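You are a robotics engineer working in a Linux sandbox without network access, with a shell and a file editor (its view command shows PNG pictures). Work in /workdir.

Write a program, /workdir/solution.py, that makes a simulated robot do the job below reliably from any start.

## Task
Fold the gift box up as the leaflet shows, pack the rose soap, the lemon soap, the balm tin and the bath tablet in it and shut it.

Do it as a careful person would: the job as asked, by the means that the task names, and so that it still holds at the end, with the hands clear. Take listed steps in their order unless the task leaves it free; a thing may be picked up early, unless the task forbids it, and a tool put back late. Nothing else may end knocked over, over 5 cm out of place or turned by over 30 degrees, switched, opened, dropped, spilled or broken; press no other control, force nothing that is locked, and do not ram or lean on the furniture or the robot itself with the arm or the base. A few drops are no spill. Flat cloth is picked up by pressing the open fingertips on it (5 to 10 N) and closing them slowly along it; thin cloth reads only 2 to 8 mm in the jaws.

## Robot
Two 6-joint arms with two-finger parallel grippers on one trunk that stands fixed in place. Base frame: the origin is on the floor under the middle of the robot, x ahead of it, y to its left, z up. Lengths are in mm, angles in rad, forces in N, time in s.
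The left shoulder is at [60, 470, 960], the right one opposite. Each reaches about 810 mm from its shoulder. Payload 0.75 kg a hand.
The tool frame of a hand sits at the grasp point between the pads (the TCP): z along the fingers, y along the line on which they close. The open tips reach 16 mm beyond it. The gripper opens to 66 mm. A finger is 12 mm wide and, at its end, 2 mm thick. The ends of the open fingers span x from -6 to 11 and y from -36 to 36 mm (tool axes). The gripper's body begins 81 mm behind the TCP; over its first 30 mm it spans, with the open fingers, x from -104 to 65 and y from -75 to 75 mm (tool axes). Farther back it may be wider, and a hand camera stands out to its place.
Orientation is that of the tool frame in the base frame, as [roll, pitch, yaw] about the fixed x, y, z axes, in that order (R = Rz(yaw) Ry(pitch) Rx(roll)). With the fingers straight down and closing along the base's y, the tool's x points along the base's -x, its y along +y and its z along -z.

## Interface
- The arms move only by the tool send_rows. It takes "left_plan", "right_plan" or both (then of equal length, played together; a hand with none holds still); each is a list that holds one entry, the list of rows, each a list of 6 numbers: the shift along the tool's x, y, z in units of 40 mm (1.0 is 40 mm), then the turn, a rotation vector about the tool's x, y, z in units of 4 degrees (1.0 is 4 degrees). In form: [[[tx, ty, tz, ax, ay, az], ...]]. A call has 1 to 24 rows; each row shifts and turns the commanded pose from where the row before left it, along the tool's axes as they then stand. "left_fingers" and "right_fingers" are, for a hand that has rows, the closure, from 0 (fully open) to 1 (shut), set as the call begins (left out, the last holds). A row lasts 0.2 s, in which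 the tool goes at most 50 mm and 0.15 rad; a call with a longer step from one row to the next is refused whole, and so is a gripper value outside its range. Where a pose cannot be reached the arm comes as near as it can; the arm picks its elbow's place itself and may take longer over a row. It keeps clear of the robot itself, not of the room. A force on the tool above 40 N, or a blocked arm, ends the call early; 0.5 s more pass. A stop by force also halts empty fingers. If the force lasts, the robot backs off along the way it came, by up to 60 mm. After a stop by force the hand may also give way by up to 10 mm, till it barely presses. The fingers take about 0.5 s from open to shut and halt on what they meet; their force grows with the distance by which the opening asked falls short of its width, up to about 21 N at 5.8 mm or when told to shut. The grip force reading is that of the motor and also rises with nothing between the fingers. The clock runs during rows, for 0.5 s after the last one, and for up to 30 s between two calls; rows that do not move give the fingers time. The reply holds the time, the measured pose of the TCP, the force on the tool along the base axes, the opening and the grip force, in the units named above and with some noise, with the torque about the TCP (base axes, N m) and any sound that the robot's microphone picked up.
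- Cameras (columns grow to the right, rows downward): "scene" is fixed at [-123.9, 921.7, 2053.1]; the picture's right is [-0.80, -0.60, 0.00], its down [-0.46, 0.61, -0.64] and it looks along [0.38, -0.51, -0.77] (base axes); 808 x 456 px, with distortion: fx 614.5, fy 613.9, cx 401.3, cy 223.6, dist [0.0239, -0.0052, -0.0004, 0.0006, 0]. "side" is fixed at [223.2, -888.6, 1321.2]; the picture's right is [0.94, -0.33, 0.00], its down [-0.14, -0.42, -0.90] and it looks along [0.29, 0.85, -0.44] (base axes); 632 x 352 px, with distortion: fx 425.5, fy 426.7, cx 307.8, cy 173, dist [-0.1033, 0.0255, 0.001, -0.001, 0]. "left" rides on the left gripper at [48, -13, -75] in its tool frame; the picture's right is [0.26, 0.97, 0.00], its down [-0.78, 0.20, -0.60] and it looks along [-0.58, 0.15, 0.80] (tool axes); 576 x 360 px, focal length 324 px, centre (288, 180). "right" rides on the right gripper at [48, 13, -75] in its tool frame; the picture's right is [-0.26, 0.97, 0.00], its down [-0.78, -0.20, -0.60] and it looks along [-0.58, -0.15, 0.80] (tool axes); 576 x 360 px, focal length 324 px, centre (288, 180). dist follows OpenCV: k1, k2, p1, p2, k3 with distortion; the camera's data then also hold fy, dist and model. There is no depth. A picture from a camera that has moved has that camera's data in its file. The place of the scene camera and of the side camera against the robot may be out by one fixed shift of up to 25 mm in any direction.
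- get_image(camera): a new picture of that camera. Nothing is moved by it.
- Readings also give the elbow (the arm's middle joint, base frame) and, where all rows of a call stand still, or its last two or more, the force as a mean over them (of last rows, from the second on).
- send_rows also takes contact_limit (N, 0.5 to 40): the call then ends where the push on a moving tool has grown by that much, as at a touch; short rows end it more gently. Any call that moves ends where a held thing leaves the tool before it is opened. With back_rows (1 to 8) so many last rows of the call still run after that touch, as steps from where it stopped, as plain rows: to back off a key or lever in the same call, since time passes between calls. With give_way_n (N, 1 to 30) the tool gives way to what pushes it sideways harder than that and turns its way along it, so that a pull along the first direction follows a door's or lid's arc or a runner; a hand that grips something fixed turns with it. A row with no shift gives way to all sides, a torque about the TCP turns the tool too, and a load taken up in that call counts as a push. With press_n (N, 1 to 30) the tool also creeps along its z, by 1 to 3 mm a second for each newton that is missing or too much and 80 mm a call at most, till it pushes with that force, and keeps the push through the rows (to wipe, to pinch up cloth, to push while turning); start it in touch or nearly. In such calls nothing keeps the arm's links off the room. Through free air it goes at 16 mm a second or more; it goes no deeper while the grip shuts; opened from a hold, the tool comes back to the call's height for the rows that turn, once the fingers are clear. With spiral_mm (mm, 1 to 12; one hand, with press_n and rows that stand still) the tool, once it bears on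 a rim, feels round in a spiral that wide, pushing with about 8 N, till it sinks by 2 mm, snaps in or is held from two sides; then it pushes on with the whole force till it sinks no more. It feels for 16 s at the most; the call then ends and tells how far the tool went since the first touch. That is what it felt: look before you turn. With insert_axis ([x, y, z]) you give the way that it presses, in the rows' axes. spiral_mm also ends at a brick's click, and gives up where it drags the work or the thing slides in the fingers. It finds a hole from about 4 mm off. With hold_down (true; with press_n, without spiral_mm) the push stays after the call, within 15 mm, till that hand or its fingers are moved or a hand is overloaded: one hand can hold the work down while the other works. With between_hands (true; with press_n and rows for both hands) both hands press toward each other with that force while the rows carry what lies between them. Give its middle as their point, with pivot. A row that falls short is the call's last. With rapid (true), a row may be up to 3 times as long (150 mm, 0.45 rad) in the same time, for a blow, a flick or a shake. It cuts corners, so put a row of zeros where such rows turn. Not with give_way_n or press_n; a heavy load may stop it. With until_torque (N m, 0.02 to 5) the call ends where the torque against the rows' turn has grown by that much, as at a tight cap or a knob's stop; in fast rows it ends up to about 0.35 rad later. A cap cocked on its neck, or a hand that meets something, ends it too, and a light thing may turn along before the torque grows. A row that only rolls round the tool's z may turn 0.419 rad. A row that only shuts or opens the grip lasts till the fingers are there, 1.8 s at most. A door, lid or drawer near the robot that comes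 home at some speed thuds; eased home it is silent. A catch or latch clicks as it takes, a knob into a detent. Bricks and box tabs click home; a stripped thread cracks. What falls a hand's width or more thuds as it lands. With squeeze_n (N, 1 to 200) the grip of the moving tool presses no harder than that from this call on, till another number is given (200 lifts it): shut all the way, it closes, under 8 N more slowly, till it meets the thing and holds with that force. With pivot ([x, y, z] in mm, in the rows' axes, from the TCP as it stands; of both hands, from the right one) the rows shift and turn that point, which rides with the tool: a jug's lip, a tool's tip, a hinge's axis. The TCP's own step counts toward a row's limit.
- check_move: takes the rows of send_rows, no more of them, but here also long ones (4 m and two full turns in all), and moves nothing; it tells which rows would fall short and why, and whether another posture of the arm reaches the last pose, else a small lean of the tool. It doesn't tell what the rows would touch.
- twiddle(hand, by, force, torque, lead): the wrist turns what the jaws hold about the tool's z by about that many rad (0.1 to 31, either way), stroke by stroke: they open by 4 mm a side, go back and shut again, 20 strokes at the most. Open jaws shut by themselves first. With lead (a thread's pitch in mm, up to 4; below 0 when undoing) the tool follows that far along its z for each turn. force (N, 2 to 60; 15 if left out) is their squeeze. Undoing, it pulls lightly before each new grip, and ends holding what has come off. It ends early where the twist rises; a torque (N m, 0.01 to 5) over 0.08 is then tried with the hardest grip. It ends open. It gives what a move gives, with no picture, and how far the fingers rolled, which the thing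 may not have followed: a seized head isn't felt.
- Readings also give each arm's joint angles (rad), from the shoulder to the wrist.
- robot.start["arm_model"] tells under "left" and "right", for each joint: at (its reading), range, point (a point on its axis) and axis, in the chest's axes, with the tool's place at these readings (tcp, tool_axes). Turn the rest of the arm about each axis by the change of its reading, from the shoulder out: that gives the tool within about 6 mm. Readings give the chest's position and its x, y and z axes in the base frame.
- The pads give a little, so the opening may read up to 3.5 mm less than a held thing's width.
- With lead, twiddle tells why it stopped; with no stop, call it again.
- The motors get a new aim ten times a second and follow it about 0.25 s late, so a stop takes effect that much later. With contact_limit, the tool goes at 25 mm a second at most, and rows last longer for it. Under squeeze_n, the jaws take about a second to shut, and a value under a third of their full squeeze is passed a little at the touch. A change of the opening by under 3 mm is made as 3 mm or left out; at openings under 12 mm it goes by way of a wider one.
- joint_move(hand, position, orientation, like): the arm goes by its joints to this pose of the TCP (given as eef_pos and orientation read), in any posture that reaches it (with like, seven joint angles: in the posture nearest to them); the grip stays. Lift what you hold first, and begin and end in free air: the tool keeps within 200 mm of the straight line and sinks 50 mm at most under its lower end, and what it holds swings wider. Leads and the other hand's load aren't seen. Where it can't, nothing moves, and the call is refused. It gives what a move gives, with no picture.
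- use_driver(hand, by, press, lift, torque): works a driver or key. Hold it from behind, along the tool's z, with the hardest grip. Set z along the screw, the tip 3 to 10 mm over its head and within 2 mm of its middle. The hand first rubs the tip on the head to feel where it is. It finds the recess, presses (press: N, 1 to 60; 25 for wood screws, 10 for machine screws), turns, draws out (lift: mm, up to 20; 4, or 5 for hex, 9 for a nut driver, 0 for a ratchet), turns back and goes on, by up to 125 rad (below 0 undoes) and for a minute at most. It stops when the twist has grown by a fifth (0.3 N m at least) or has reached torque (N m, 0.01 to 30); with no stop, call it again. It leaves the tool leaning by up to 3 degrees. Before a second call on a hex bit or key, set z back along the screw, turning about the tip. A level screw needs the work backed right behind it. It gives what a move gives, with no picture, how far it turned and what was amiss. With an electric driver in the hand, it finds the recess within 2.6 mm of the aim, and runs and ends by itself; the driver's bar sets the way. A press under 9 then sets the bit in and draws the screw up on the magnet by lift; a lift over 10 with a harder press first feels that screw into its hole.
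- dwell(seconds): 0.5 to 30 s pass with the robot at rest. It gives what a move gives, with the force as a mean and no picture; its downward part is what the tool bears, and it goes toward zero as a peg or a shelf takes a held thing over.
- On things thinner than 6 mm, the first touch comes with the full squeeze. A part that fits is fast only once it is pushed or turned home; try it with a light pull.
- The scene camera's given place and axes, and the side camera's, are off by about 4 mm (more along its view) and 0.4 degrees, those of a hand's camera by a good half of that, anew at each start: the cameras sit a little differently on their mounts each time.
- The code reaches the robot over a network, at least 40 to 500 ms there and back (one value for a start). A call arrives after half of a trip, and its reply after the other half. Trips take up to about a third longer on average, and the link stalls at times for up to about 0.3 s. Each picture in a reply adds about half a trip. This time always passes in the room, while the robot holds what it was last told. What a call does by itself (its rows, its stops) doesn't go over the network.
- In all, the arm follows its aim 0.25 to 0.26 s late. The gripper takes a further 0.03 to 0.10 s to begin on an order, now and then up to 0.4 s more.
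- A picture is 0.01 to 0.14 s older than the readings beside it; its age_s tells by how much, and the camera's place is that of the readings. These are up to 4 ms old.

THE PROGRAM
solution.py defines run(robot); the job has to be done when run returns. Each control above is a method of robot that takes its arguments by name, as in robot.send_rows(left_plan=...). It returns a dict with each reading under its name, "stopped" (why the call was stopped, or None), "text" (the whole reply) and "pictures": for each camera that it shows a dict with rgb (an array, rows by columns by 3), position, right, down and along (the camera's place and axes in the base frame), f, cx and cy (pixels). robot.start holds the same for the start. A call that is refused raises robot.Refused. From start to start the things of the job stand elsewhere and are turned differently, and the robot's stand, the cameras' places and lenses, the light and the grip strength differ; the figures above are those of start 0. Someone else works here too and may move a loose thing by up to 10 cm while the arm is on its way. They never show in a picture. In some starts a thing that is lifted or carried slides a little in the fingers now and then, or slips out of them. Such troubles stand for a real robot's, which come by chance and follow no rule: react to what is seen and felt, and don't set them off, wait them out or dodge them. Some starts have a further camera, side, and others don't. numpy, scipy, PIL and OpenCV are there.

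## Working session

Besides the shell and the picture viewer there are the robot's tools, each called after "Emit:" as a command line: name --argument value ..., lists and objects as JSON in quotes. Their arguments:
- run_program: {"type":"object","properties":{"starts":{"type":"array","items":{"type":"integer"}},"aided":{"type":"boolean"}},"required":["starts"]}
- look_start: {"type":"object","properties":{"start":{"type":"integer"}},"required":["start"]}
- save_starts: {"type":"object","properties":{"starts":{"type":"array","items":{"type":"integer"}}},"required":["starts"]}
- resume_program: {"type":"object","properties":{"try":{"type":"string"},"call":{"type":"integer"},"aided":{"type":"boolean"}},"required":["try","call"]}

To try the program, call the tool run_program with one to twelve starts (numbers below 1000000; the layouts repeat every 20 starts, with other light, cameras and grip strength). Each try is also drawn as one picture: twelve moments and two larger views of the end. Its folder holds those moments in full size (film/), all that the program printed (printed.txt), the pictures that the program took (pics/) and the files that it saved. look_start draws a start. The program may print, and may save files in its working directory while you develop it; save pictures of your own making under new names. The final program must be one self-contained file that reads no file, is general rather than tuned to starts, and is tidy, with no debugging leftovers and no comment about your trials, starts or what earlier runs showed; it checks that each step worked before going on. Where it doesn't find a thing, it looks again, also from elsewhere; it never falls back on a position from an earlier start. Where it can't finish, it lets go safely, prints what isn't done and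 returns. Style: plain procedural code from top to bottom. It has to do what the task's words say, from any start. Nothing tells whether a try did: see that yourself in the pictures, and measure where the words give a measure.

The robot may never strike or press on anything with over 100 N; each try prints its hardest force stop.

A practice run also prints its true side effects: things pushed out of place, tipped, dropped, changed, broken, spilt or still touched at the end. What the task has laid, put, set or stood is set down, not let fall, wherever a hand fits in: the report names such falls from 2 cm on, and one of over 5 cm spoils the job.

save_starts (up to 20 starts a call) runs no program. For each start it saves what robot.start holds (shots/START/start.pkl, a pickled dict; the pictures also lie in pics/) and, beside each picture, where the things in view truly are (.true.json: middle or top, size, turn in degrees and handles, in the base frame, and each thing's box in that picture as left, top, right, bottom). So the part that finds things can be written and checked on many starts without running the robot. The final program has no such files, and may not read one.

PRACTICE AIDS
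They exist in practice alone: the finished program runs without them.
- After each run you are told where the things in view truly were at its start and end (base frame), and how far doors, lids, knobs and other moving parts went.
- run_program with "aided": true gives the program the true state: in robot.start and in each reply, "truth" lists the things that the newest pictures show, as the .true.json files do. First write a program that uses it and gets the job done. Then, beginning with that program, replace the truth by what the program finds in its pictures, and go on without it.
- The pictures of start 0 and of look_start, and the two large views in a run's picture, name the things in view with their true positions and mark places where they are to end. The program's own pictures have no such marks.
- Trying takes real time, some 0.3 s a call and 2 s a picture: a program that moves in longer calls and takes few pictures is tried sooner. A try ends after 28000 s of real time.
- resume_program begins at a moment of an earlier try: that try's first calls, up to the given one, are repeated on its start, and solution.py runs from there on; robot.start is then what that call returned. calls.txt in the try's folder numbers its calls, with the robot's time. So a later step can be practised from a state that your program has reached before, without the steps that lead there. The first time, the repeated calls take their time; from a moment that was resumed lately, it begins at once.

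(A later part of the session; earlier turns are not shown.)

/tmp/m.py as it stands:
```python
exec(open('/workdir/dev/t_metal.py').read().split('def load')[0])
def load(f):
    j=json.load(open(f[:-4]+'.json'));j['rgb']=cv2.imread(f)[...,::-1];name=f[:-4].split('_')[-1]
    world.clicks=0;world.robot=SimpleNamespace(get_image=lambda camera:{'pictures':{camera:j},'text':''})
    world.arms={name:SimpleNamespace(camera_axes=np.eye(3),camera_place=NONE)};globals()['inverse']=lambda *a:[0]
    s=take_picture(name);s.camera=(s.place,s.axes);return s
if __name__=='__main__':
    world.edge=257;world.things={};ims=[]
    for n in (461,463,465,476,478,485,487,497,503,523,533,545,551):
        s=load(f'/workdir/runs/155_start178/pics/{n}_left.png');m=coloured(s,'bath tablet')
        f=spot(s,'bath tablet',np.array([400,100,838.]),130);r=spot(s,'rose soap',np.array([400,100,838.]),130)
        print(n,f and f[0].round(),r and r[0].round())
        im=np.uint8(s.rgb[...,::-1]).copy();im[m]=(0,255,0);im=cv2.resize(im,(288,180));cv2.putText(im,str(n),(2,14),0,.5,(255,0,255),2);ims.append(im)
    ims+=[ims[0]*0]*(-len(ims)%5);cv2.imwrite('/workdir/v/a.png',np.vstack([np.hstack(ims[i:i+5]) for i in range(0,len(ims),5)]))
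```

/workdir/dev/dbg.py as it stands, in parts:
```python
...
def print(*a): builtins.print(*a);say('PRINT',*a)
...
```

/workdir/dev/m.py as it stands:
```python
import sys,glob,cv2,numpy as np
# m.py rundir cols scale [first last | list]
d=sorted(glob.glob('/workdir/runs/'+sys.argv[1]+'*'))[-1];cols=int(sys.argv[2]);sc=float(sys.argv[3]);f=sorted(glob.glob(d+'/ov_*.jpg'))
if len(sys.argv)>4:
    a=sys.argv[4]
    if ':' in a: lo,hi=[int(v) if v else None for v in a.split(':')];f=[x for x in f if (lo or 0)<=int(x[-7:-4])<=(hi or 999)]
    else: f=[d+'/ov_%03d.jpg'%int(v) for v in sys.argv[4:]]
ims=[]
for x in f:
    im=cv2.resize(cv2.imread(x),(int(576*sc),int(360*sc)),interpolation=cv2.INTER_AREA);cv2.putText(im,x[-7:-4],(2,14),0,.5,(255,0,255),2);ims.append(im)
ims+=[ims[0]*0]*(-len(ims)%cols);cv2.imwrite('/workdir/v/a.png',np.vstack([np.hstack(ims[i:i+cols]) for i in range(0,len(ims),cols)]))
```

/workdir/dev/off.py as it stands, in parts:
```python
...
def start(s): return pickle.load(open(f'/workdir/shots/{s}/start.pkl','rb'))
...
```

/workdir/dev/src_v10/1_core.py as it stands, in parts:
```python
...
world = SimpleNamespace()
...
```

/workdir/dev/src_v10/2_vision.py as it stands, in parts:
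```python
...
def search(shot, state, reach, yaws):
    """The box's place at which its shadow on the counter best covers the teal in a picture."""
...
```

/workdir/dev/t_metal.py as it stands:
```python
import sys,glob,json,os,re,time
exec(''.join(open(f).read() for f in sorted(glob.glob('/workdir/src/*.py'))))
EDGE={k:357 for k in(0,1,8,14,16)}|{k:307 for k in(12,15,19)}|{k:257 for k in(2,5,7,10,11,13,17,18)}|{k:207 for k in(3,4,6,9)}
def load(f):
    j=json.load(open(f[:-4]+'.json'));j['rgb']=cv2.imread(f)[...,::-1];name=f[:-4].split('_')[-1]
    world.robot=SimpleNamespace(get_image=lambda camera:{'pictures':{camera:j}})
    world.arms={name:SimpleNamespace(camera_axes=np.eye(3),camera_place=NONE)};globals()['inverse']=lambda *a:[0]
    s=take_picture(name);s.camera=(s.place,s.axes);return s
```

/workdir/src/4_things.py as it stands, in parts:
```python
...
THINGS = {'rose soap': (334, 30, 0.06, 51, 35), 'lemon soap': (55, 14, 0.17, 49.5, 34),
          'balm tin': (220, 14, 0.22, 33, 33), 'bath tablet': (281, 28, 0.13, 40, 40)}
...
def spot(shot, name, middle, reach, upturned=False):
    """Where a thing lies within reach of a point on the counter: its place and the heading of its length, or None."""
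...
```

View /workdir/v/a.png

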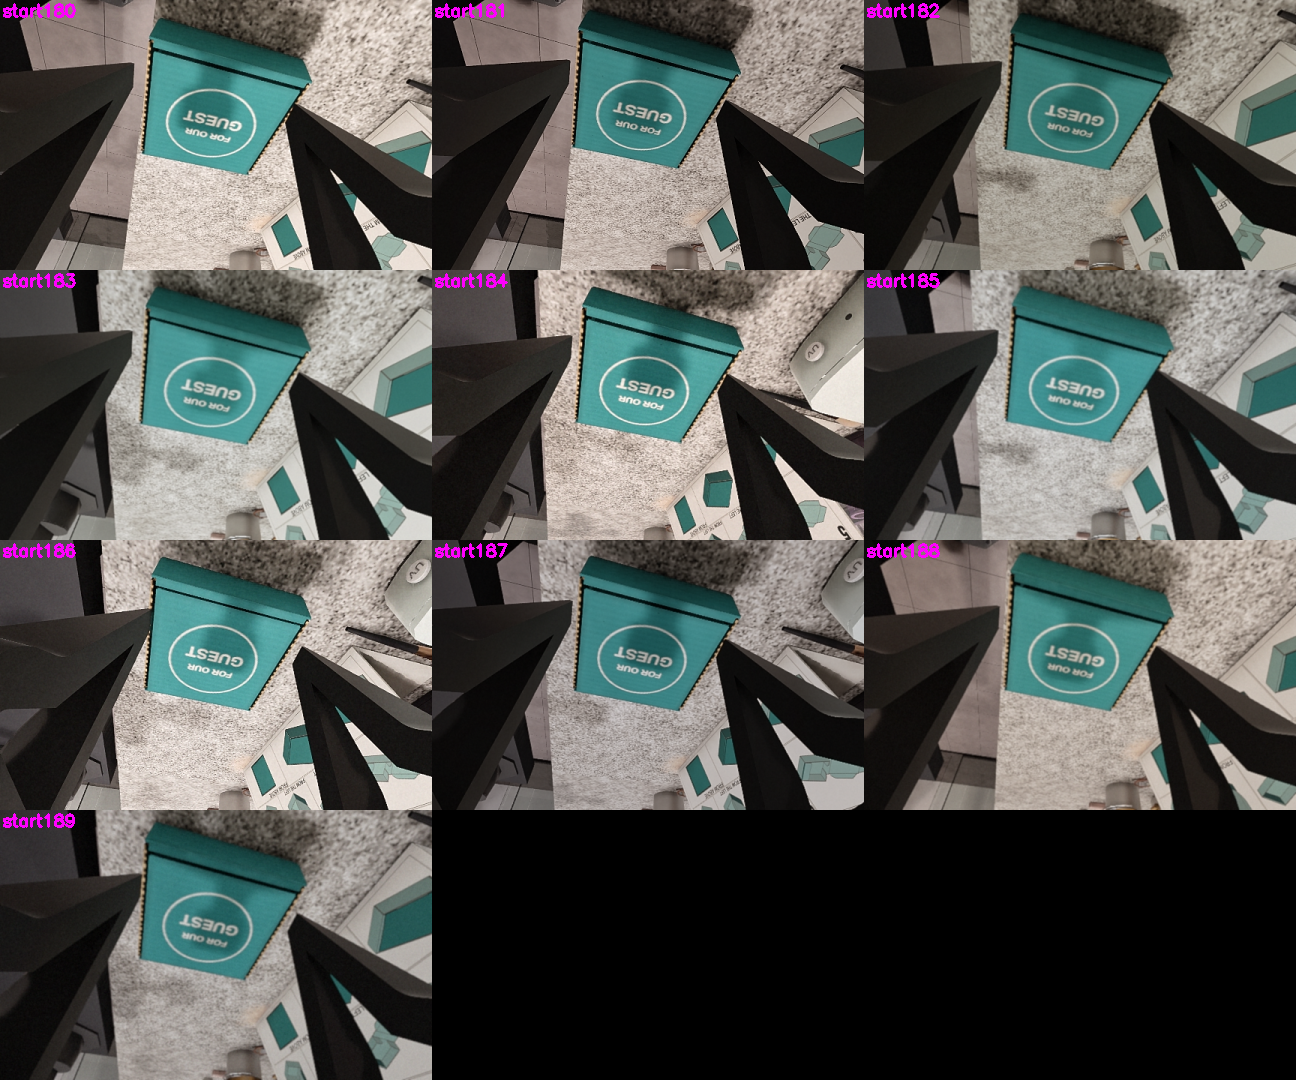

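```bash
cd /workdir && cat > dev/picks.py <<'E'
# picks.py PREFIX : which thing lies under the left camera in each low picture
import glob,os,re,json,sys
exec(open('/tmp/m.py').read().split("if __name__")[0])
def job(d):
    world.edge=EDGE[int(re.search(r'start(\d+)',d)[1])%20];world.things={};out=[];fs=sorted(glob.glob(d+'/pics/*_left.png'))
    for f in fs:
        n=int(os.path.basename(f)[:3]);j=json.load(open(f[:-4]+'.json'));P=np.array(j['position']);A=np.array(j['along'])
        if P[2]>1045: continue
        hit=P+0.6*A*(838-P[2])/A[2];hit[2]=838
        s=load(f);seen=[(np.linalg.norm(r[0]-hit),nm,r[0]) for nm in THINGS for r in [spot(s,nm,hit,90)] if r]
        if seen and min(seen)[0]<60:
            _,nm,p=min(seen);out.append(f"{n}:{dict(zip(THINGS,('rose','lemon','tin','tab')))[nm]}({p[0]:.0f},{p[1]:.0f})")
    return d[-3:],' '.join(out)
if __name__=='__main__':
    from multiprocessing import Pool
    for r in Pool(6).map(job,sorted(glob.glob('runs/'+sys.argv[1]+'*'))): print(*r)
E
timeout 200 python3 dev/picks.py 159_
```

```text
180 40:tab(471,178) 50:rose(559,169) 61:tin(533,77) 71:lemon(453,64) 391:lemon(404,289) 403:rose(519,348) 413:tin(478,290) 424:tab(559,288)
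181 40:tab(451,168) 50:rose(526,162) 61:lemon(448,98) 71:tin(553,71) 392:lemon(469,289) 404:rose(510,346) 415:tin(394,291) 425:tab(547,292)
182 39:tab(350,239) 49:rose(443,227) 60:lemon(359,149) 70:tin(444,147) 397:lemon(373,296) 403:rose(410,350) 405:tin(298,298) 408:tin(303,299) 410:lemon(383,225) 427:rose(412,352) 438:tin(299,297) 449:tin(338,296) 451:tin(337,297) 462:tab(452,299)
183 42:tab(307,238) 53:rose(408,238) 64:lemon(317,148) 74:tin(410,141) 404:lemon(323,288) 416:rose(402,295) 427:tin(247,291) 438:tab(362,346)
184 39:tab(319,74) 49:rose(393,45) 61:tin(402,-16) 71:lemon(302,-26) 395:lemon(249,282) 407:rose(367,342) 417:tin(324,282) 429:tab(405,285) 446:tab(454,263) 452:tab(399,259)
185 39:tab(357,227) 49:rose(443,220) 58:tab(457,297) 65:tin(436,139) 69:rose(503,207) 76:tin(431,148) 86:tin(429,144) 96:lemon(342,140) 472:lemon(302,299) 484:rose(418,357) 494:tin(378,298) 505:tab(457,300)
186 40:rose(406,137) 50:tab(327,109) 61:lemon(330,44) 72:tin(399,40) 100:tin(402,41) 414:lemon(325,293) 426:rose(404,296) 436:tin(253,294) 449:tin(249,230) 455:tin(252,223) 467:tab(366,349)
187 40:rose(425,127) 50:tab(353,122) 61:tin(438,31) 72:lemon(352,29) 403:lemon(303,278) 414:rose(462,280) 424:tin(382,281) 436:tab(423,334)
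188 39:rose(532,231) 49:tab(451,210) 60:lemon(442,133) 70:tin(541,130) 378:lemon(474,282) 390:rose(557,280) 401:tin(398,283) 412:tab(516,340)
189 42:rose(407,247) 52:tab(293,233) 63:tin(391,152) 73:lemon(302,149) 384:lemon(250,298) 396:rose(403,300) 406:tin(325,299) 418:tab(364,356)
```

Emit:
run_program --starts '[190,191,192,193,194,195,196,197,198,199]'

```text
start 190: the program ran to its end; ended at 1049 s after 428 calls; force stops 0; side effects: none; picture: runs/160_start190/film.png
truly, at the start (base frame, mm): gift box middle [436.0, -235.0, 839.0], turned 176.0 degrees; rose soap middle [444.0, 124.0, 847.0], turned -75.0 degrees; gift box inside top [436.0, -237.0, 841.0], turned 176.0 degrees; lemon soap middle [344.0, 48.0, 847.0], turned -95.0 degrees; balm tin middle [426.0, 37.0, 847.0], turned -12.0 degrees; bath tablet middle [369.0, 122.0, 847.0], turned -17.0 degrees; gift box right front ear middle [346.0, -123.0, 839.0], turned to -0.0 degrees (shut 90.0, open 0.0); UV steriliser start button middle [543.0, 200.0, 868.0], slid to -0.0 (shut 0.0, open 2.0); gift box right side middle [338.0, -228.0, 839.0], turned to 0.0 degrees (shut 90.0, open 0.0); gift box inner wall middle [447.0, -83.0, 839.0], turned to 0.0 degrees (shut 90.0, open 0.0); gift box wall top middle [445.0, -107.0, 839.0], turned to -0.0 degrees (shut 90.0, open 0.0); gift box front wall middle [444.0, -132.0, 839.0], turned to -0.0 degrees (shut 90.0, open 0.0); UV steriliser lid middle [599.0, 270.0, 905.0], turned to -0.0 degrees (shut 0.0, open 105.0); gift box right back ear middle [331.0, -331.0, 839.0], turned to 0.0 degrees (shut 90.0, open 0.0); UV steriliser middle [600.0, 270.0, 868.0], turned -90.0 degrees; make-up drawer middle [450.0, 127.0,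 703.0], slid to 0.0 (shut 0.0, open 360.0)
truly, at the end (base frame, mm): gift box middle [389.0, 58.0, 839.0], turned -179.0 degrees; rose soap middle [416.0, 21.0, 850.0], turned -89.0 degrees; gift box inside top [389.0, 56.0, 841.0], turned -179.0 degrees; lemon soap middle [357.0, 25.0, 850.0], turned -89.0 degrees; balm tin middle [355.0, 84.0, 850.0], turned -9.0 degrees; bath tablet middle [415.0, 84.0, 850.0], turned -15.0 degrees; wax pot's bail middle [575.0, -530.0, 899.0], turned to -0.0 degrees (shut 0.0, open 180.0); gift box wall top middle [388.0, 137.0, 883.0], turned to 85.3 degrees (shut 90.0, open 0.0); gift box right front ear middle [338.0, 136.0, 861.0], turned to 89.5 degrees (shut 90.0, open 0.0); gift box front wall middle [388.0, 140.0, 861.0], turned to 89.4 degrees (shut 90.0, open 0.0); gift box inner wall middle [388.0, 133.0, 862.0], turned to 94.9 degrees (shut 90.0, open 0.0); gift box lid flap middle [388.0, 129.0, 866.0], turned to 88.0 degrees (shut 90.0, open 0.0); gift box left front ear middle [437.0, 137.0, 861.0], turned to 89.5 degrees (shut 90.0, open 0.0); UV steriliser lid middle [599.0, 270.0, 905.0], turned to -0.0 degrees (shut 0.0, open 105.0); wax pot middle [610.0, -530.0, 871.0], turned -90.0 degrees; UV steriliser start button middle [543.0, 200.0, 868.0], slid to -0.0 (shut 0.0, open 2.0)
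truly, parts that move: gift box right front ear turns from 90 (shut) to 0 (open) degrees: -0 at the start, -70.7 to 165.6 on the way, 89.5 at the end; UV steriliser start button slides from 0 (shut) to 2 (open) mm: -0 at the start, -0 to -0 on the way, -0 at the end; gift box right side turns from 90 (shut) to 0 (open) degrees: 0 at the start, 0 to 158.4 on the way, 89 at the end; gift box inner wall turns from 90 (shut) to 0 (open) degrees: 0 at the start, 0 to 108.8 on the way, 94.9 at the end; gift box wall top turns from 90 (shut) to 0 (open) degrees: -0 at the start, -0 to 113.9 on the way, 85.3 at the end; gift box front wall turns from 90 (shut) to 0 (open) degrees: -0 at the start, -0 to 90.4 on the way, 89.4 at the end; UV steriliser lid turns from 0 (shut) to 105 (open) degrees: -0 at the start, -0 to -0 on the way, -0 at the end; gift box right back ear turns from 90 (shut) to 0 (open) degrees: 0 at the start, -65.5 to 167.2 on the way, 89.5 at the end
The box is folded, packed and shut.

start 191: the program ran to its end; ended at 1094 s after 429 calls; force stops 0; side effects: none; picture: runs/160_start191/film.png
truly, at the start (base frame, mm): gift box middle [379.0, -99.0, 839.0], turned 164.0 degrees; rose soap middle [429.0, 284.0, 847.0], turned -80.0 degrees; gift box inside top [378.0, -101.0, 841.0], turned 164.0 degrees; lemon soap middle [345.0, 170.0, 847.0], turned -99.0 degrees; balm tin middle [458.0, 175.0, 847.0], turned -3.0 degrees; bath tablet middle [348.0, 273.0, 847.0], turned -23.0 degrees; gift box right side middle [284.0, -72.0, 839.0], turned to -0.0 degrees (shut 90.0, open 0.0); gift box right back ear middle [256.0, -171.0, 839.0], turned to 0.0 degrees (shut 90.0, open 0.0); gift box right front ear middle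 [314.0, 29.0, 839.0], turned to -0.0 degrees (shut 90.0, open 0.0); gift box back wall middle [350.0, -198.0, 839.0], turned to -0.0 degrees (shut 90.0, open 0.0); gift box front wall middle [407.0, 0.0, 839.0], turned to -0.0 degrees (shut 90.0, open 0.0); gift box wall top middle [414.0, 24.0, 839.0], turned to -0.0 degrees (shut 90.0, open 0.0); gift box inner wall middle [421.0, 48.0, 839.0], turned to 0.0 degrees (shut 90.0, open 0.0); gift box left side middle [473.0, -126.0, 839.0], turned to 0.0 degrees (shut 90.0, open 0.0); gift box right lid wing middle [237.0, -271.0, 839.0], turned to 0.0 degrees (shut 90.0, open 0.0); gift box lid middle [323.0, -293.0, 839.0], turned to -0.0 degrees (shut 90.0, open 0.0)
truly, at the end (base frame, mm): gift box middle [389.0, 61.0, 839.0], turned -179.0 degrees; rose soap middle [421.0, 33.0, 850.0], turned -88.0 degrees; gift box inside top [389.0, 59.0, 841.0], turned -179.0 degrees; lemon soap middle [359.0, 30.0, 850.0], turned -89.0 degrees; balm tin middle [358.0, 88.0, 850.0], turned -3.0 degrees; bath tablet middle [418.0, 88.0, 850.0], turned -23.0 degrees; wax pot's bail middle [575.0, -380.0, 899.0], turned to -0.0 degrees (shut 0.0, open 180.0); UV steriliser lid middle [599.0, 420.0, 905.0], turned to -0.0 degrees (shut 0.0, open 105.0); gift box wall top middle [388.0, 139.0, 883.0], turned to 87.4 degrees (shut 90.0, open 0.0); gift box right front ear middle [338.0, 138.0, 861.0], turned to 89.5 degrees (shut 90.0, open 0.0); gift box front wall middle [388.0, 143.0, 861.0], turned to 89.4 degrees (shut 90.0, open 0.0); gift box inner wall middle [388.0, 136.0, 862.0], turned to 93.1 degrees (shut 90.0, open 0.0); gift box lid flap middle [388.0, 132.0, 866.0], turned to 85.3 degrees (shut 90.0, open 0.0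); UV steriliser middle [600.0, 420.0, 868.0], turned -90.0 degrees; gift box left front ear middle [438.0, 140.0, 861.0], turned to 89.5 degrees (shut 90.0, open 0.0); wax pot middle [610.0, -380.0, 871.0], turned -90.0 degrees
truly, parts that move: gift box right side turns from 90 (shut) to 0 (open) degrees: -0 at the start, -0 to 157.5 on the way, 89 at the end; gift box right back ear turns from 90 (shut) to 0 (open) degrees: 0 at the start, -63.3 to 165.9 on the way, 89.3 at the end; gift box right front ear turns from 90 (shut) to 0 (open) degrees: -0 at the start, -67.8 to 164.6 on the way, 89.5 at the end; gift box back wall turns from 90 (shut) to 0 (open) degrees: -0 at the start, -1.4 to 90.6 on the way, 86.8 at the end; gift box front wall turns from 90 (shut) to 0 (open) degrees: -0 at the start, -0 to 90.8 on the way, 89.4 at the end; gift box wall top turns from 90 (shut) to 0 (open) degrees: -0 at the start, -0 to 117.8 on the way, 87.4 at the end; gift box inner wall turns from 90 (shut) to 0 (open) degrees: 0 at the start, 0 to 107 on the way, 93.1 at the end; gift box left side turns from 90 (shut) to 0 (open) degrees: 0 at the start, 0 to 156.9 on the way, 89 at the end
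The box is folded, packed and shut.

start 192: the program ran to its end; ended at 976 s after 428 calls; force stops 0; side effects: none; picture: runs/160_start192/film.png
truly, at the start (base frame, mm): gift box middle [460.0, -101.0, 839.0], turned 179.0 degrees; rose soap middle [478.0, 231.0, 847.0], turned -72.0 degrees; gift box inside top [460.0, -103.0, 841.0], turned 179.0 degrees; lemon soap middle [403.0, 150.0, 847.0], turned -72.0 degrees; balm tin middle [474.0, 131.0, 847.0], turned -2.0 degrees; bath tablet middle [391.0, 241.0, 847.0], turned -1.0 degrees; gift box right side middle [362.0, -100.0, 839.0], turned to 0.0 degrees (shut 90.0, open 0.0); gift box right front ear middle [363.0, 5.0, 839.0], turned to -0.0 degrees (shut 90.0, open 0.0); gift box right back ear middle [361.0, -203.0, 839.0], turned to 0.0 degrees (shut 90.0, open 0.0); gift box inner wall middle [461.0, 51.0, 839.0], turned to 0.0 degrees (shut 90.0, open 0.0); gift box front wall middle [461.0, 2.0, 839.0], turned to -0.0 degrees (shut 90.0, open 0.0); gift box wall top middle [461.0, 27.0, 839.0], turned to 0.0 degrees (shut 90.0, open 0.0); UV steriliser start button middle [594.0, 300.0, 868.0], slid to -0.0 (shut 0.0, open 2.0); gift box back wall middle [459.0, -205.0, 839.0], turned to -0.0 degrees (shut 90.0, open 0.0); gift box right lid wing middle [370.0, -305.0, 839.0], turned to 0.0 degrees (shut 90.0, open 0.0); UV steriliser lid middle [649.0, 370.0, 905.0], turned to -0.0 degrees (shut 0.0, open 105.0)
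truly, at the end (base frame, mm): gift box middle [391.0, 55.0, 839.0], turned -180.0 degrees; rose soap middle [421.0, 28.0, 850.0], turned -90.0 degrees; gift box inside top [391.0, 54.0, 841.0], turned -180.0 degrees; lemon soap middle [360.0, 23.0, 850.0], turned -90.0 degrees; balm tin middle [360.0, 82.0, 850.0], turned -1.0 degrees; bath tablet middle [419.0, 83.0, 850.0], turned 0.0 degrees; gift box wall top middle [391.0, 134.0, 883.0], turned to 86.5 degrees (shut 90.0, open 0.0); gift box right front ear middle [341.0, 134.0, 861.0], turned to 89.5 degrees (shut 90.0, open 0.0); gift box front wall middle [391.0, 137.0, 861.0], turned to 89.4 degrees (shut 90.0, open 0.0); gift box inner wall middle [391.0, 130.0, 862.0], turned to 93.5 degrees (shut 90.0, open 0.0); gift box lid flap middle [391.0, 126.0, 866.0], turned to 85.7 degrees (shut 90.0, open 0.0); wax pot's bail middle [625.0, -430.0, 899.0], turned to -0.0 degrees (shut 0.0, open 180.0); gift box left front ear middle [440.0, 134.0, 861.0], turned to 89.5 degrees (shut 90.0, open 0.0); UV steriliser start button middle [594.0, 300.0, 868.0], slid to -0.0 (shut 0.0, open 2.0); UV steriliser lid middle [649.0, 370.0, 905.0], turned to -0.0 degrees (shut 0.0, open 105.0); gift box right side middle [314.0, 55.0, 861.0], turned to 89.1 degrees (shut 90.0, open 0.0)
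truly, parts that move: gift box right side turns from 90 (shut) to 0 (open) degrees: 0 at the start, 0 to 158.2 on the way, 89.1 at the end; gift box right front ear turns from 90 (shut) to 0 (open) degrees: -0 at the start, -70.1 to 166.6 on the way, 89.5 at the end; gift box right back ear turns from 90 (shut) to 0 (open) degrees: 0 at the start, -64.6 to 165.6 on the way, 89.3 at the end; gift box inner wall turns from 90 (shut) to 0 (open) degrees: 0 at the start, 0 to 107.3 on the way, 93.5 at the end; gift box front wall turns from 90 (shut) to 0 (open) degrees: -0 at the start, -0 to 90.1 on the way, 89.4 at the end; gift box wall top turns from 90 (shut) to 0 (open) degrees: 0 at the start, 0 to 116.1 on the way, 86.5 at the end; UV steriliser start button slides from 0 (shut) to 2 (open) mm: -0 at the start, -0 to -0 on the way, -0 at the end; gift box back wall turns from 90 (shut) to 0 (open) degrees: -0 at the start, -1.4 to 90.6 on the way, 86.7 at the end
The box is folded, packed and shut.

start 193: the program ran to its end; ended at 1013 s after 420 calls; force stops 0; side effects: none; picture: runs/160_start193/film.png
truly, at the start (base frame, mm): gift box middle [388.0, -149.0, 839.0], turned 175.0 degrees; rose soap middle [442.0, 181.0, 847.0], turned -84.0 degrees; gift box inside top [388.0, -151.0, 841.0], turned 175.0 degrees; lemon soap middle [366.0, 86.0, 847.0], turned -99.0 degrees; balm tin middle [450.0, 91.0, 847.0], turned -2.0 degrees; bath tablet middle [340.0, 174.0, 847.0], turned 6.0 degrees; gift box right side middle [290.0, -141.0, 839.0], turned to 0.0 degrees (shut 90.0, open 0.0); gift box right front ear middle [299.0, -36.0, 839.0], turned to -0.0 degrees (shut 90.0, open 0.0); gift box inner wall middle [400.0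, 3.0, 839.0], turned to 0.0 degrees (shut 90.0, open 0.0); gift box wall top middle [399.0, -21.0, 839.0], turned to 0.0 degrees (shut 90.0, open 0.0); gift box front wall middle [396.0, -46.0, 839.0], turned to -0.0 degrees (shut 90.0, open 0.0); gift box right back ear middle [282.0, -243.0, 839.0], turned to 0.0 degrees (shut 90.0, open 0.0); gift box back wall middle [380.0, -252.0, 839.0], turned to -0.0 degrees (shut 90.0, open 0.0); UV steriliser start button middle [544.0, 250.0, 868.0], slid to -0.0 (shut 0.0, open 2.0); gift box left side middle [486.0, -157.0, 839.0], turned to 0.0 degrees (shut 90.0, open 0.0); gift box left front ear middle [494.0, -52.0, 839.0], turned to -0.0 degrees (shut 90.0, open 0.0)
truly, at the end (base frame, mm): gift box middle [385.0, 56.0, 839.0], turned 180.0 degrees; rose soap middle [414.0, 21.0, 850.0], turned -91.0 degrees; gift box inside top [385.0, 55.0, 841.0], turned 180.0 degrees; lemon soap middle [355.0, 21.0, 850.0], turned -90.0 degrees; balm tin middle [357.0, 81.0, 850.0], turned -1.0 degrees; bath tablet middle [416.0, 81.0, 850.0], turned 7.0 degrees; wax pot's bail middle [575.0, -480.0, 899.0], turned to -0.0 degrees (shut 0.0, open 180.0); gift box wall top middle [386.0, 135.0, 883.0], turned to 86.1 degrees (shut 90.0, open 0.0); gift box right front ear middle [336.0, 135.0, 861.0], turned to 89.5 degrees (shut 90.0, open 0.0); gift box front wall middle [386.0, 138.0, 861.0], turned to 89.4 degrees (shut 90.0, open 0.0); gift box inner wall middle [386.0, 132.0, 862.0], turned to 94.4 degrees (shut 90.0, open 0.0); gift box lid flap middle [386.0, 127.0, 865.0], turned to 84.9 degrees (shut 90.0, open 0.0); UV steriliser lid middle [599.0, 320.0, 905.0], turned to -0.0 degrees (shut 0.0, open 105.0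); gift box left front ear middle [435.0, 135.0, 861.0], turned to 89.5 degrees (shut 90.0, open 0.0); UV steriliser middle [600.0, 320.0, 868.0], turned -90.0 degrees; wax pot middle [610.0, -480.0, 871.0], turned -90.0 degrees
truly, parts that move: gift box right side turns from 90 (shut) to 0 (open) degrees: 0 at the start, 0 to 157.8 on the way, 89.1 at the end; gift box right front ear turns from 90 (shut) to 0 (open) degrees: -0 at the start, -68.9 to 163.7 on the way, 89.5 at the end; gift box inner wall turns from 90 (shut) to 0 (open) degrees: 0 at the start, 0 to 109.7 on the way, 94.4 at the end; gift box wall top turns from 90 (shut) to 0 (open) degrees: 0 at the start, 0 to 110.3 on the way, 86.1 at the end; gift box front wall turns from 90 (shut) to 0 (open) degrees: -0 at the start, -0 to 90.3 on the way, 89.4 at the end; gift box right back ear turns from 90 (shut) to 0 (open) degrees: 0 at the start, -64.1 to 165.9 on the way, 89.3 at the end; gift box back wall turns from 90 (shut) to 0 (open) degrees: -0 at the start, -1.5 to 90.6 on the way, 86.9 at the end; UV steriliser start button slides from 0 (shut) to 2 (open) mm: -0 at the start, -0 to -0 on the way, -0 at the end
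The box is folded, packed and shut.

start 194: the program ran to its end; ended at 1087 s after 436 calls; force stops 0; side effects: none; picture: runs/160_start194/film.png
truly, at the start (base frame, mm): gift box middle [510.0, -100.0, 839.0], turned 180.0 degrees; rose soap middle [527.0, 222.0, 847.0], turned -68.0 degrees; gift box inside top [510.0, -102.0, 841.0], turned 180.0 degrees; lemon soap middle [448.0, 119.0, 847.0], turned -87.0 degrees; balm tin middle [535.0, 134.0, 847.0], turned 6.0 degrees; bath tablet middle [451.0, 233.0, 847.0], turned -2.0 degrees; gift box right side middle [412.0, -100.0, 839.0], turned to 0.0 degrees (shut 90.0, open 0.0); gift box right front ear middle [412.0, 5.0, 839.0], turned to -0.0 degrees (shut 90.0, open 0.0); gift box right back ear middle [412.0, -203.0, 839.0], turned to 0.0 degrees (shut 90.0, open 0.0); gift box front wall middle [510.0, 3.0, 839.0], turned to -0.0 degrees (shut 90.0, open 0.0); gift box back wall middle [510.0, -204.0, 839.0], turned to -0.0 degrees (shut 90.0, open 0.0); gift box wall top middle [510.0, 28.0, 839.0], turned to 0.0 degrees (shut 90.0, open 0.0); gift box inner wall middle [510.0, 52.0, 839.0], turned to 0.0 degrees (shut 90.0, open 0.0); gift box right lid wing middle [422.0, -304.0, 839.0], turned to 0.0 degrees (shut 90.0, open 0.0); gift box left side middle [608.0, -100.0, 839.0], turned to 0.0 degrees (shut 90.0, open 0.0); gift box lid middle [510.0, -302.0, 839.0], turned to 0.0 degrees (shut 90.0, open 0.0)
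truly, at the end (base frame, mm): gift box middle [441.0, 65.0, 839.0], turned -178.0 degrees; rose soap middle [471.0, 35.0, 850.0], turned -87.0 degrees; gift box inside top [441.0, 63.0, 841.0], turned -178.0 degrees; lemon soap middle [411.0, 35.0, 850.0], turned -88.0 degrees; balm tin middle [408.0, 89.0, 850.0], turned -11.0 degrees; bath tablet middle [468.0, 90.0, 850.0], turned -2.0 degrees; gift box right front ear middle [389.0, 142.0, 861.0], turned to 89.5 degrees (shut 90.0, open 0.0); gift box wall top middle [439.0, 143.0, 883.0], turned to 88.4 degrees (shut 90.0, open 0.0); gift box front wall middle [438.0, 147.0, 861.0], turned to 89.4 degrees (shut 90.0, open 0.0); gift box inner wall middle [439.0, 140.0, 861.0], turned to 92.2 degrees (shut 90.0, open 0.0); gift box lid flap middle [439.0, 136.0, 865.0], turned to 85.3 degrees (shut 90.0, open 0.0); gift box left front ear middle [488.0, 145.0, 861.0], turned to 89.5 degrees (shut 90.0, open 0.0); gift box right side middle [364.0, 63.0, 861.0], turned to 89.1 degrees (shut 90.0, open 0.0); gift box right lid wing middle [369.0, 59.0, 866.0], turned to 90.8 degrees (shut 90.0, open 0.0); wax pot's bail middle [675.0, -430.0, 899.0], turned to -0.0 degrees (shut 0.0, open 180.0)
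truly, parts that move: gift box right side turns from 90 (shut) to 0 (open) degrees: 0 at the start, 0 to 158 on the way, 89.1 at the end; gift box right front ear turns from 90 (shut) to 0 (open) degrees: -0 at the start, -69.2 to 165.9 on the way, 89.5 at the end; gift box right back ear turns from 90 (shut) to 0 (open) degrees: 0 at the start, -65.4 to 165 on the way, 89.4 at the end; gift box front wall turns from 90 (shut) to 0 (open) degrees: -0 at the start, -0 to 90.4 on the way, 89.4 at the end; gift box back wall turns from 90 (shut) to 0 (open) degrees: -0 at the start, -1.3 to 90.6 on the way, 87.4 at the end; gift box wall top turns from 90 (shut) to 0 (open) degrees: 0 at the start, 0 to 113.8 on the way, 88.4 at the end; gift box inner wall turns from 90 (shut) to 0 (open) degrees: 0 at the start, 0 to 98.1 on the way, 92.2 at the end; gift box right lid wing turns from 90 (shut) to 0 (open) degrees: 0 at the start, 0 to 172 on the way, 90.8 at the end
The box is folded, packed and shut.

start 195: the program ran to its end; ended at 1036 s after 428 calls; force stops 0; side effects: none; picture: runs/160_start195/film.png
truly, at the start (base frame, mm): gift box middle [483.0, -256.0, 839.0], turned 173.0 degrees; rose soap middle [501.0, 58.0, 847.0], turned -84.0 degrees; gift box inside top [483.0, -258.0, 841.0], turned 173.0 degrees; lemon soap middle [409.0, -14.0, 847.0], turned -92.0 degrees; balm tin middle [491.0, -19.0, 847.0], turned -10.0 degrees; bath tablet middle [410.0, 87.0, 847.0], turned -19.0 degrees; UV steriliser start button middle [594.0, 150.0, 868.0], slid to -0.0 (shut 0.0, open 2.0); gift box right side middle [385.0, -245.0, 839.0], turned to 0.0 degrees (shut 90.0, open 0.0); gift box right front ear middle [398.0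, -140.0, 839.0], turned to -0.0 degrees (shut 90.0, open 0.0); gift box right back ear middle [373.0, -347.0, 839.0], turned to 0.0 degrees (shut 90.0, open 0.0); gift box inner wall middle [501.0, -105.0, 839.0], turned to 0.0 degrees (shut 90.0, open 0.0); gift box wall top middle [498.0, -129.0, 839.0], turned to 0.0 degrees (shut 90.0, open 0.0); UV steriliser lid middle [649.0, 220.0, 905.0], turned to -0.0 degrees (shut 0.0, open 105.0); gift box front wall middle [495.0, -154.0, 839.0], turned to -0.0 degrees (shut 90.0, open 0.0); UV steriliser middle [650.0, 220.0, 868.0], turned -90.0 degrees; gift box back wall middle [471.0, -359.0, 839.0], turned to -0.0 degrees (shut 90.0, open 0.0)
truly, at the end (base frame, mm): gift box middle [395.0, 60.0, 839.0], turned -179.0 degrees; rose soap middle [425.0, 28.0, 850.0], turned -90.0 degrees; gift box inside top [395.0, 58.0, 841.0], turned -179.0 degrees; lemon soap middle [365.0, 26.0, 850.0], turned -89.0 degrees; balm tin middle [364.0, 86.0, 850.0], turned -28.0 degrees; bath tablet middle [423.0, 86.0, 850.0], turned -18.0 degrees; gift box wall top middle [394.0, 138.0, 883.0], turned to 89.0 degrees (shut 90.0, open 0.0); gift box right front ear middle [344.0, 138.0, 861.0], turned to 89.5 degrees (shut 90.0, open 0.0); gift box front wall middle [394.0, 142.0, 861.0], turned to 89.4 degrees (shut 90.0, open 0.0); gift box inner wall middle [394.0, 135.0, 861.0], turned to 91.2 degrees (shut 90.0, open 0.0); gift box lid flap middle [394.0, 131.0, 865.0], turned to 85.3 degrees (shut 90.0, open 0.0); gift box left front ear middle [443.0, 139.0, 861.0], turned to 89.5 degrees (shut 90.0, open 0.0); wax pot's bail middle [625.0, -580.0, 899.0], turned to -0.0 degrees (shut 0.0, open 180.0); gift box right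 side middle [318.0, 59.0, 861.0], turned to 89.1 degrees (shut 90.0, open 0.0); gift box right lid wing middle [323.0, 55.0, 866.0], turned to 89.8 degrees (shut 90.0, open 0.0); gift box lid middle [395.0, 53.0, 882.0], turned to 92.9 degrees (shut 90.0, open 0.0)
truly, parts that move: UV steriliser start button slides from 0 (shut) to 2 (open) mm: -0 at the start, -0 to -0 on the way, -0 at the end; gift box right side turns from 90 (shut) to 0 (open) degrees: 0 at the start, 0 to 157.9 on the way, 89.1 at the end; gift box right front ear turns from 90 (shut) to 0 (open) degrees: -0 at the start, -68.9 to 163.9 on the way, 89.5 at the end; gift box right back ear turns from 90 (shut) to 0 (open) degrees: 0 at the start, -65.1 to 169 on the way, 89.3 at the end; gift box inner wall turns from 90 (shut) to 0 (open) degrees: 0 at the start, -0.2 to 97.2 on the way, 91.2 at the end; gift box wall top turns from 90 (shut) to 0 (open) degrees: 0 at the start, -0.1 to 115.6 on the way, 89 at the end; UV steriliser lid turns from 0 (shut) to 105 (open) degrees: -0 at the start, -0 to -0 on the way, -0 at the end; gift box front wall turns from 90 (shut) to 0 (open) degrees: -0 at the start, -0 to 90.8 on the way, 89.4 at the end
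The box is folded, packed and shut.

start 196: the program ran to its end; ended at 1114 s after 470 calls; force stops 0; side effects: none; picture: runs/160_start196/film.png
truly, at the start (base frame, mm): gift box middle [483.0, -100.0, 839.0], turned 159.0 degrees; rose soap middle [529.0, 217.0, 847.0], turned -101.0 degrees; gift box inside top [482.0, -102.0, 841.0], turned 159.0 degrees; lemon soap middle [453.0, 136.0, 847.0], turned -89.0 degrees; balm tin middle [556.0, 129.0, 847.0], turned 4.0 degrees; bath tablet middle [440.0, 241.0, 847.0], turned 2.0 degrees; gift box right back ear middle [355.0, -161.0, 839.0], turned to 0.0 degrees (shut 90.0, open 0.0); gift box right side middle [391.0, -65.0, 839.0], turned to -0.0 degrees (shut 90.0, open 0.0); gift box right lid wing middle [328.0, -260.0, 839.0], turned to 0.0 degrees (shut 90.0, open 0.0); gift box back wall middle [446.0, -197.0, 839.0], turned to -0.0 degrees (shut 90.0, open 0.0); gift box lid middle [412.0, -288.0, 839.0], turned to -0.0 degrees (shut 90.0, open 0.0); gift box right front ear middle [428.0, 33.0, 839.0], turned to -0.0 degrees (shut 90.0, open 0.0); gift box left back ear middle [538.0, -231.0, 839.0], turned to 0.0 degrees (shut 90.0, open 0.0); gift box front wall middle [519.0, -3.0, 839.0], turned to -0.0 degrees (shut 90.0, open 0.0); gift box inner wall middle [537.0, 43.0, 839.0], turned to 0.0 degrees (shut 90.0, open 0.0); gift box left side middle [574.0, -135.0, 839.0], turned to 0.0 degrees (shut 90.0, open 0.0)
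truly, at the end (base frame, mm): gift box middle [442.0, 58.0, 839.0], turned -179.0 degrees; rose soap middle [471.0, 26.0, 850.0], turned -89.0 degrees; gift box inside top [442.0, 56.0, 841.0], turned -179.0 degrees; lemon soap middle [411.0, 23.0, 850.0], turned -89.0 degrees; balm tin middle [411.0, 80.0, 850.0], turned -13.0 degrees; bath tablet middle [469.0, 84.0, 850.0], turned 6.0 degrees; gift box right front ear middle [390.0, 135.0, 861.0], turned to 89.5 degrees (shut 90.0, open 0.0); gift box wall top middle [440.0, 136.0, 883.0], turned to 88.4 degrees (shut 90.0, open 0.0); gift box front wall middle [440.0, 140.0, 861.0], turned to 89.4 degrees (shut 90.0, open 0.0); gift box inner wall middle [440.0, 133.0, 861.0], turned to 92.1 degrees (shut 90.0, open 0.0); gift box lid flap middle [440.0, 129.0, 865.0], turned to 85.3 degrees (shut 90.0, open 0.0); gift box left front ear middle [490.0, 137.0, 861.0], turned to 89.5 degrees (shut 90.0, open 0.0); wax pot's bail middle [675.0, -430.0, 899.0], turned to -0.0 degrees (shut 0.0, open 180.0); gift box right side middle [365.0, 56.0, 861.0], turned to 89.1 degrees (shut 90.0, open 0.0); gift box right lid wing middle [370.0, 52.0, 866.0], turned to 89.2 degrees (shut 90.0, open 0.0); UV steriliser start button middle [643.0, 300.0, 868.0], slid to -0.0 (shut 0.0, open 2.0)
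truly, parts that move: gift box right back ear turns from 90 (shut) to 0 (open) degrees: 0 at the start, -61.1 to 166 on the way, 89.3 at the end; gift box right side turns from 90 (shut) to 0 (open) degrees: -0 at the start, -0 to 157 on the way, 89.1 at the end; gift box right lid wing turns from 90 (shut) to 0 (open) degrees: 0 at the start, -0.1 to 172 on the way, 89.2 at the end; gift box back wall turns from 90 (shut) to 0 (open) degrees: -0 at the start, -1.5 to 90.6 on the way, 87.2 at the end; gift box lid turns from 90 (shut) to 0 (open) degrees: -0 at the start, -0.1 to 92.7 on the way, 92.7 at the end; gift box right front ear turns from 90 (shut) to 0 (open) degrees: -0 at the start, -66 to 164.9 on the way, 89.5 at the end; gift box left back ear turns from 90 (shut) to 0 (open) degrees: 0 at the start, -69.1 to 166.6 on the way, 89.3 at the end; gift box front wall turns from 90 (shut) to 0 (open) degrees: -0 at the start, -0 to 91.2 on the way, 89.4 at the end
The box is folded, packed and shut.

start 197: the program ran to its end; ended at 1290 s after 492 calls; force stops 0; side effects: none; picture: runs/160_start197/film.png
truly, at the start (base frame, mm): gift box middle [383.0, -158.0, 839.0], turned 163.0 degrees; rose soap middle [450.0, 166.0, 847.0], turned -96.0 degrees; gift box inside top [382.0, -160.0, 841.0], turned 163.0 degrees; lemon soap middle [354.0, 79.0, 847.0], turned -79.0 degrees; balm tin middle [437.0, 90.0, 847.0], turned -1.0 degrees; bath tablet middle [374.0, 185.0, 847.0], turned -14.0 degrees; gift box right side middle [289.0, -130.0, 839.0], turned to 0.0 degrees (shut 90.0, open 0.0); gift box right front ear middle [320.0, -29.0, 839.0], turned to -0.0 degrees (shut 90.0, open 0.0); gift box right back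 ear middle [259.0, -228.0, 839.0], turned to 0.0 degrees (shut 90.0, open 0.0); gift box front wall middle [413.0, -60.0, 839.0], turned to -0.0 degrees (shut 90.0, open 0.0); gift box back wall middle [352.0, -257.0, 839.0], turned to -0.0 degrees (shut 90.0, open 0.0); gift box inner wall middle [427.0, -12.0, 839.0], turned to 0.0 degrees (shut 90.0, open 0.0); gift box wall top middle [420.0, -36.0, 839.0], turned to -0.0 degrees (shut 90.0, open 0.0); UV steriliser start button middle [543.0, 250.0, 868.0], slid to -0.0 (shut 0.0, open 2.0); gift box right lid wing middle [238.0, -328.0, 839.0], turned to 0.0 degrees (shut 90.0, open 0.0); gift box left side middle [476.0, -187.0, 839.0], turned to 0.0 degrees (shut 90.0, open 0.0)
truly, at the end (base frame, mm): gift box middle [389.0, 55.0, 839.0], turned -179.0 degrees; rose soap middle [419.0, 25.0, 850.0], turned -89.0 degrees; gift box inside top [389.0, 54.0, 841.0], turned -179.0 degrees; lemon soap middle [359.0, 26.0, 850.0], turned -88.0 degrees; balm tin middle [358.0, 82.0, 850.0], turned 0.0 degrees; bath tablet middle [418.0, 84.0, 850.0], turned 5.0 degrees; wax pot's bail middle [575.0, -480.0, 899.0], turned to -0.0 degrees (shut 0.0, open 180.0); gift box wall top middle [388.0, 134.0, 883.0], turned to 87.5 degrees (shut 90.0, open 0.0); gift box right front ear middle [338.0, 133.0, 861.0], turned to 89.5 degrees (shut 90.0, open 0.0); gift box front wall middle [388.0, 137.0, 861.0], turned to 89.4 degrees (shut 90.0, open 0.0); UV steriliser lid middle [599.0, 320.0, 905.0], turned to -0.0 degrees (shut 0.0, open 105.0); gift box inner wall middle [388.0, 131.0, 862.0], turned to 93.1 degrees (shut 90.0, open 0.0); UV steriliser start button middle [543.0, 250.0, 868.0], slid to -0.0 (shut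 0.0, open 2.0); gift box lid flap middle [388.0, 126.0, 866.0], turned to 85.0 degrees (shut 90.0, open 0.0); gift box left front ear middle [438.0, 135.0, 861.0], turned to 89.5 degrees (shut 90.0, open 0.0); wax pot middle [610.0, -480.0, 871.0], turned -90.0 degrees
truly, parts that move: gift box right side turns from 90 (shut) to 0 (open) degrees: 0 at the start, 0 to 158.4 on the way, 89.1 at the end; gift box right front ear turns from 90 (shut) to 0 (open) degrees: -0 at the start, -70.6 to 165.8 on the way, 89.5 at the end; gift box right back ear turns from 90 (shut) to 0 (open) degrees: 0 at the start, -65.1 to 164.6 on the way, 89.3 at the end; gift box front wall turns from 90 (shut) to 0 (open) degrees: -0 at the start, -0 to 90.7 on the way, 89.4 at the end; gift box back wall turns from 90 (shut) to 0 (open) degrees: -0 at the start, -1.4 to 90.6 on the way, 86.8 at the end; gift box inner wall turns from 90 (shut) to 0 (open) degrees: 0 at the start, 0 to 110.6 on the way, 93.1 at the end; gift box wall top turns from 90 (shut) to 0 (open) degrees: -0 at the start, -0.1 to 116.6 on the way, 87.5 at the end; UV steriliser start button slides from 0 (shut) to 2 (open) mm: -0 at the start, -0 to -0 on the way, -0 at the end
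The box is folded, packed and shut.

start 198: the program ran to its end; ended at 984 s after 442 calls; force stops 0; side effects: none; picture: runs/160_start198/film.png
truly, at the start (base frame, mm): gift box middle [397.0, -53.0, 839.0], turned 172.0 degrees; rose soap middle [425.0, 254.0, 847.0], turned -86.0 degrees; gift box inside top [397.0, -55.0, 841.0], turned 172.0 degrees; lemon soap middle [360.0, 174.0, 847.0], turned -72.0 degrees; balm tin middle [441.0, 183.0, 847.0], turned -8.0 degrees; bath tablet middle [340.0, 270.0, 847.0], turned -29.0 degrees; gift box right side middle [300.0, -39.0, 839.0], turned to 0.0 degrees (shut 90.0, open 0.0); gift box right back ear middle [286.0, -141.0, 839.0], turned to 0.0 degrees (shut 90.0, open 0.0); gift box right front ear middle [314.0, 65.0, 839.0], turned to -0.0 degrees (shut 90.0, open 0.0); gift box back wall middle [383.0, -155.0, 839.0], turned to -0.0 degrees (shut 90.0, open 0.0); gift box front wall middle [411.0, 49.0, 839.0], turned to -0.0 degrees (shut 90.0, open 0.0); gift box inner wall middle [418.0, 98.0, 839.0], turned to 0.0 degrees (shut 90.0, open 0.0); gift box wall top middle [414.0, 74.0, 839.0], turned to 0.0 degrees (shut 90.0, open 0.0); UV steriliser start button middle [543.0, 350.0, 868.0], slid to -0.0 (shut 0.0, open 2.0); gift box right lid wing middle [281.0, -243.0, 839.0], turned to 0.0 degrees (shut 90.0, open 0.0); gift box left side middle [494.0, -66.0, 839.0], turned to 0.0 degrees (shut 90.0, open 0.0)
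truly, at the end (base frame, mm): gift box middle [394.0, 54.0, 839.0], turned 179.0 degrees; rose soap middle [424.0, 20.0, 850.0], turned -91.0 degrees; gift box inside top [394.0, 52.0, 841.0], turned 179.0 degrees; lemon soap middle [363.0, 21.0, 850.0], turned -91.0 degrees; balm tin middle [364.0, 80.0, 850.0], turned -9.0 degrees; bath tablet middle [425.0, 80.0, 850.0], turned -29.0 degrees; wax pot's bail middle [575.0, -380.0, 899.0], turned to -0.0 degrees (shut 0.0, open 180.0); UV steriliser lid middle [599.0, 420.0, 905.0], turned to -0.0 degrees (shut 0.0, open 105.0); gift box right front ear middle [345.0, 133.0, 861.0], turned to 89.5 degrees (shut 90.0, open 0.0); gift box wall top middle [395.0, 132.0, 883.0], turned to 85.0 degrees (shut 90.0, open 0.0); gift box front wall middle [395.0, 136.0, 861.0], turned to 89.4 degrees (shut 90.0, open 0.0); gift box inner wall middle [395.0, 129.0, 862.0], turned to 95.5 degrees (shut 90.0, open 0.0); gift box lid flap middle [395.0, 125.0, 865.0], turned to 86.6 degrees (shut 90.0, open 0.0); gift box left front ear middle [445.0, 132.0, 861.0], turned to 89.5 degrees (shut 90.0, open 0.0); wax pot middle [610.0, -380.0, 871.0], turned -90.0 degrees; electric nail buffer power button middle [605.0, -540.0, 860.0], slid to -0.0 (shut 0.0, open 2.0)
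truly, parts that move: gift box right side turns from 90 (shut) to 0 (open) degrees: 0 at the start, 0 to 157.7 on the way, 89 at the end; gift box right back ear turns from 90 (shut) to 0 (open) degrees: 0 at the start, -64.1 to 167.4 on the way, 89.4 at the end; gift box right front ear turns from 90 (shut) to 0 (open) degrees: -0 at the start, -68.4 to 166.1 on the way, 89.5 at the end; gift box back wall turns from 90 (shut) to 0 (open) degrees: -0 at the start, -1.5 to 90.6 on the way, 88.5 at the end; gift box front wall turns from 90 (shut) to 0 (open) degrees: -0 at the start, -0 to 90.4 on the way, 89.4 at the end; gift box inner wall turns from 90 (shut) to 0 (open) degrees: 0 at the start, 0 to 109.7 on the way, 95.5 at the end; gift box wall top turns from 90 (shut) to 0 (open) degrees: 0 at the start, 0 to 100.8 on the way, 85 at the end; UV steriliser start button slides from 0 (shut) to 2 (open) mm: -0 at the start, -0 to -0 on the way, -0 at the end
The box is folded, packed and shut.

start 199: the program ran to its end; ended at 1018 s after 428 calls; force stops 0; side effects: none; picture: runs/160_start199/film.png
truly, at the start (base frame, mm): gift box middle [434.0, -258.0, 839.0], turned 164.0 degrees; rose soap middle [497.0, 76.0, 847.0], turned -85.0 degrees; gift box inside top [434.0, -259.0, 841.0], turned 164.0 degrees; lemon soap middle [409.0, -16.0, 847.0], turned -78.0 degrees; balm tin middle [485.0, -11.0, 847.0], turned -6.0 degrees; bath tablet middle [422.0, 79.0, 847.0], turned 20.0 degrees; gift box right side middle [340.0, -231.0, 839.0], turned to 0.0 degrees (shut 90.0, open 0.0); gift box right front ear middle [369.0, -130.0, 839.0], turned to -0.0 degrees (shut 90.0, open 0.0); gift box front wall middle [462.0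, -158.0, 839.0], turned to -0.0 degrees (shut 90.0, open 0.0); gift box right back ear middle [312.0, -330.0, 839.0], turned to 0.0 degrees (shut 90.0, open 0.0); gift box wall top middle [469.0, -134.0, 839.0], turned to 0.0 degrees (shut 90.0, open 0.0); gift box inner wall middle [476.0, -111.0, 839.0], turned to 0.0 degrees (shut 90.0, open 0.0); gift box back wall middle [406.0, -357.0, 839.0], turned to -0.0 degrees (shut 90.0, open 0.0); gift box left side middle [529.0, -284.0, 839.0], turned to 0.0 degrees (shut 90.0, open 0.0); gift box left front ear middle [557.0, -183.0, 839.0], turned to -0.0 degrees (shut 90.0, open 0.0); gift box right lid wing middle [294.0, -430.0, 839.0], turned to 0.0 degrees (shut 90.0, open 0.0)
truly, at the end (base frame, mm): gift box middle [396.0, 59.0, 839.0], turned -179.0 degrees; rose soap middle [425.0, 30.0, 850.0], turned -88.0 degrees; gift box inside top [396.0, 58.0, 841.0], turned -179.0 degrees; lemon soap middle [364.0, 25.0, 850.0], turned -89.0 degrees; balm tin middle [364.0, 86.0, 850.0], turned -25.0 degrees; bath tablet middle [423.0, 89.0, 850.0], turned 22.0 degrees; gift box right front ear middle [345.0, 137.0, 861.0], turned to 89.5 degrees (shut 90.0, open 0.0); gift box wall top middle [394.0, 138.0, 883.0], turned to 88.9 degrees (shut 90.0, open 0.0); gift box front wall middle [394.0, 141.0, 861.0], turned to 89.4 degrees (shut 90.0, open 0.0); gift box inner wall middle [395.0, 135.0, 861.0], turned to 91.7 degrees (shut 90.0, open 0.0); gift box lid flap middle [395.0, 130.0, 865.0], turned to 84.9 degrees (shut 90.0, open 0.0); gift box left front ear middle [444.0, 139.0, 861.0], turned to 89.5 degrees (shut 90.0, open 0.0); wax pot's bail middle [625.0, -580.0, 899.0], turned to -0.0 degrees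 (shut 0.0, open 180.0); gift box right side middle [319.0, 58.0, 861.0], turned to 89.1 degrees (shut 90.0, open 0.0); gift box right lid wing middle [324.0, 54.0, 866.0], turned to 89.2 degrees (shut 90.0, open 0.0); gift box lid middle [396.0, 52.0, 882.0], turned to 92.9 degrees (shut 90.0, open 0.0)
truly, parts that move: gift box right side turns from 90 (shut) to 0 (open) degrees: 0 at the start, 0 to 157.6 on the way, 89.1 at the end; gift box right front ear turns from 90 (shut) to 0 (open) degrees: -0 at the start, -68.2 to 164.8 on the way, 89.5 at the end; gift box front wall turns from 90 (shut) to 0 (open) degrees: -0 at the start, -0 to 90.2 on the way, 89.4 at the end; gift box right back ear turns from 90 (shut) to 0 (open) degrees: 0 at the start, -63.4 to 165.6 on the way, 89.4 at the end; gift box wall top turns from 90 (shut) to 0 (open) degrees: 0 at the start, -0.1 to 109.5 on the way, 88.9 at the end; gift box inner wall turns from 90 (shut) to 0 (open) degrees: 0 at the start, 0 to 110.6 on the way, 91.7 at the end; gift box back wall turns from 90 (shut) to 0 (open) degrees: -0 at the start, -1.4 to 90.6 on the way, 86.9 at the end; gift box left side turns from 90 (shut) to 0 (open) degrees: 0 at the start, 0 to 156.3 on the way, 88.9 at the end
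The box is folded, packed and shut.
```

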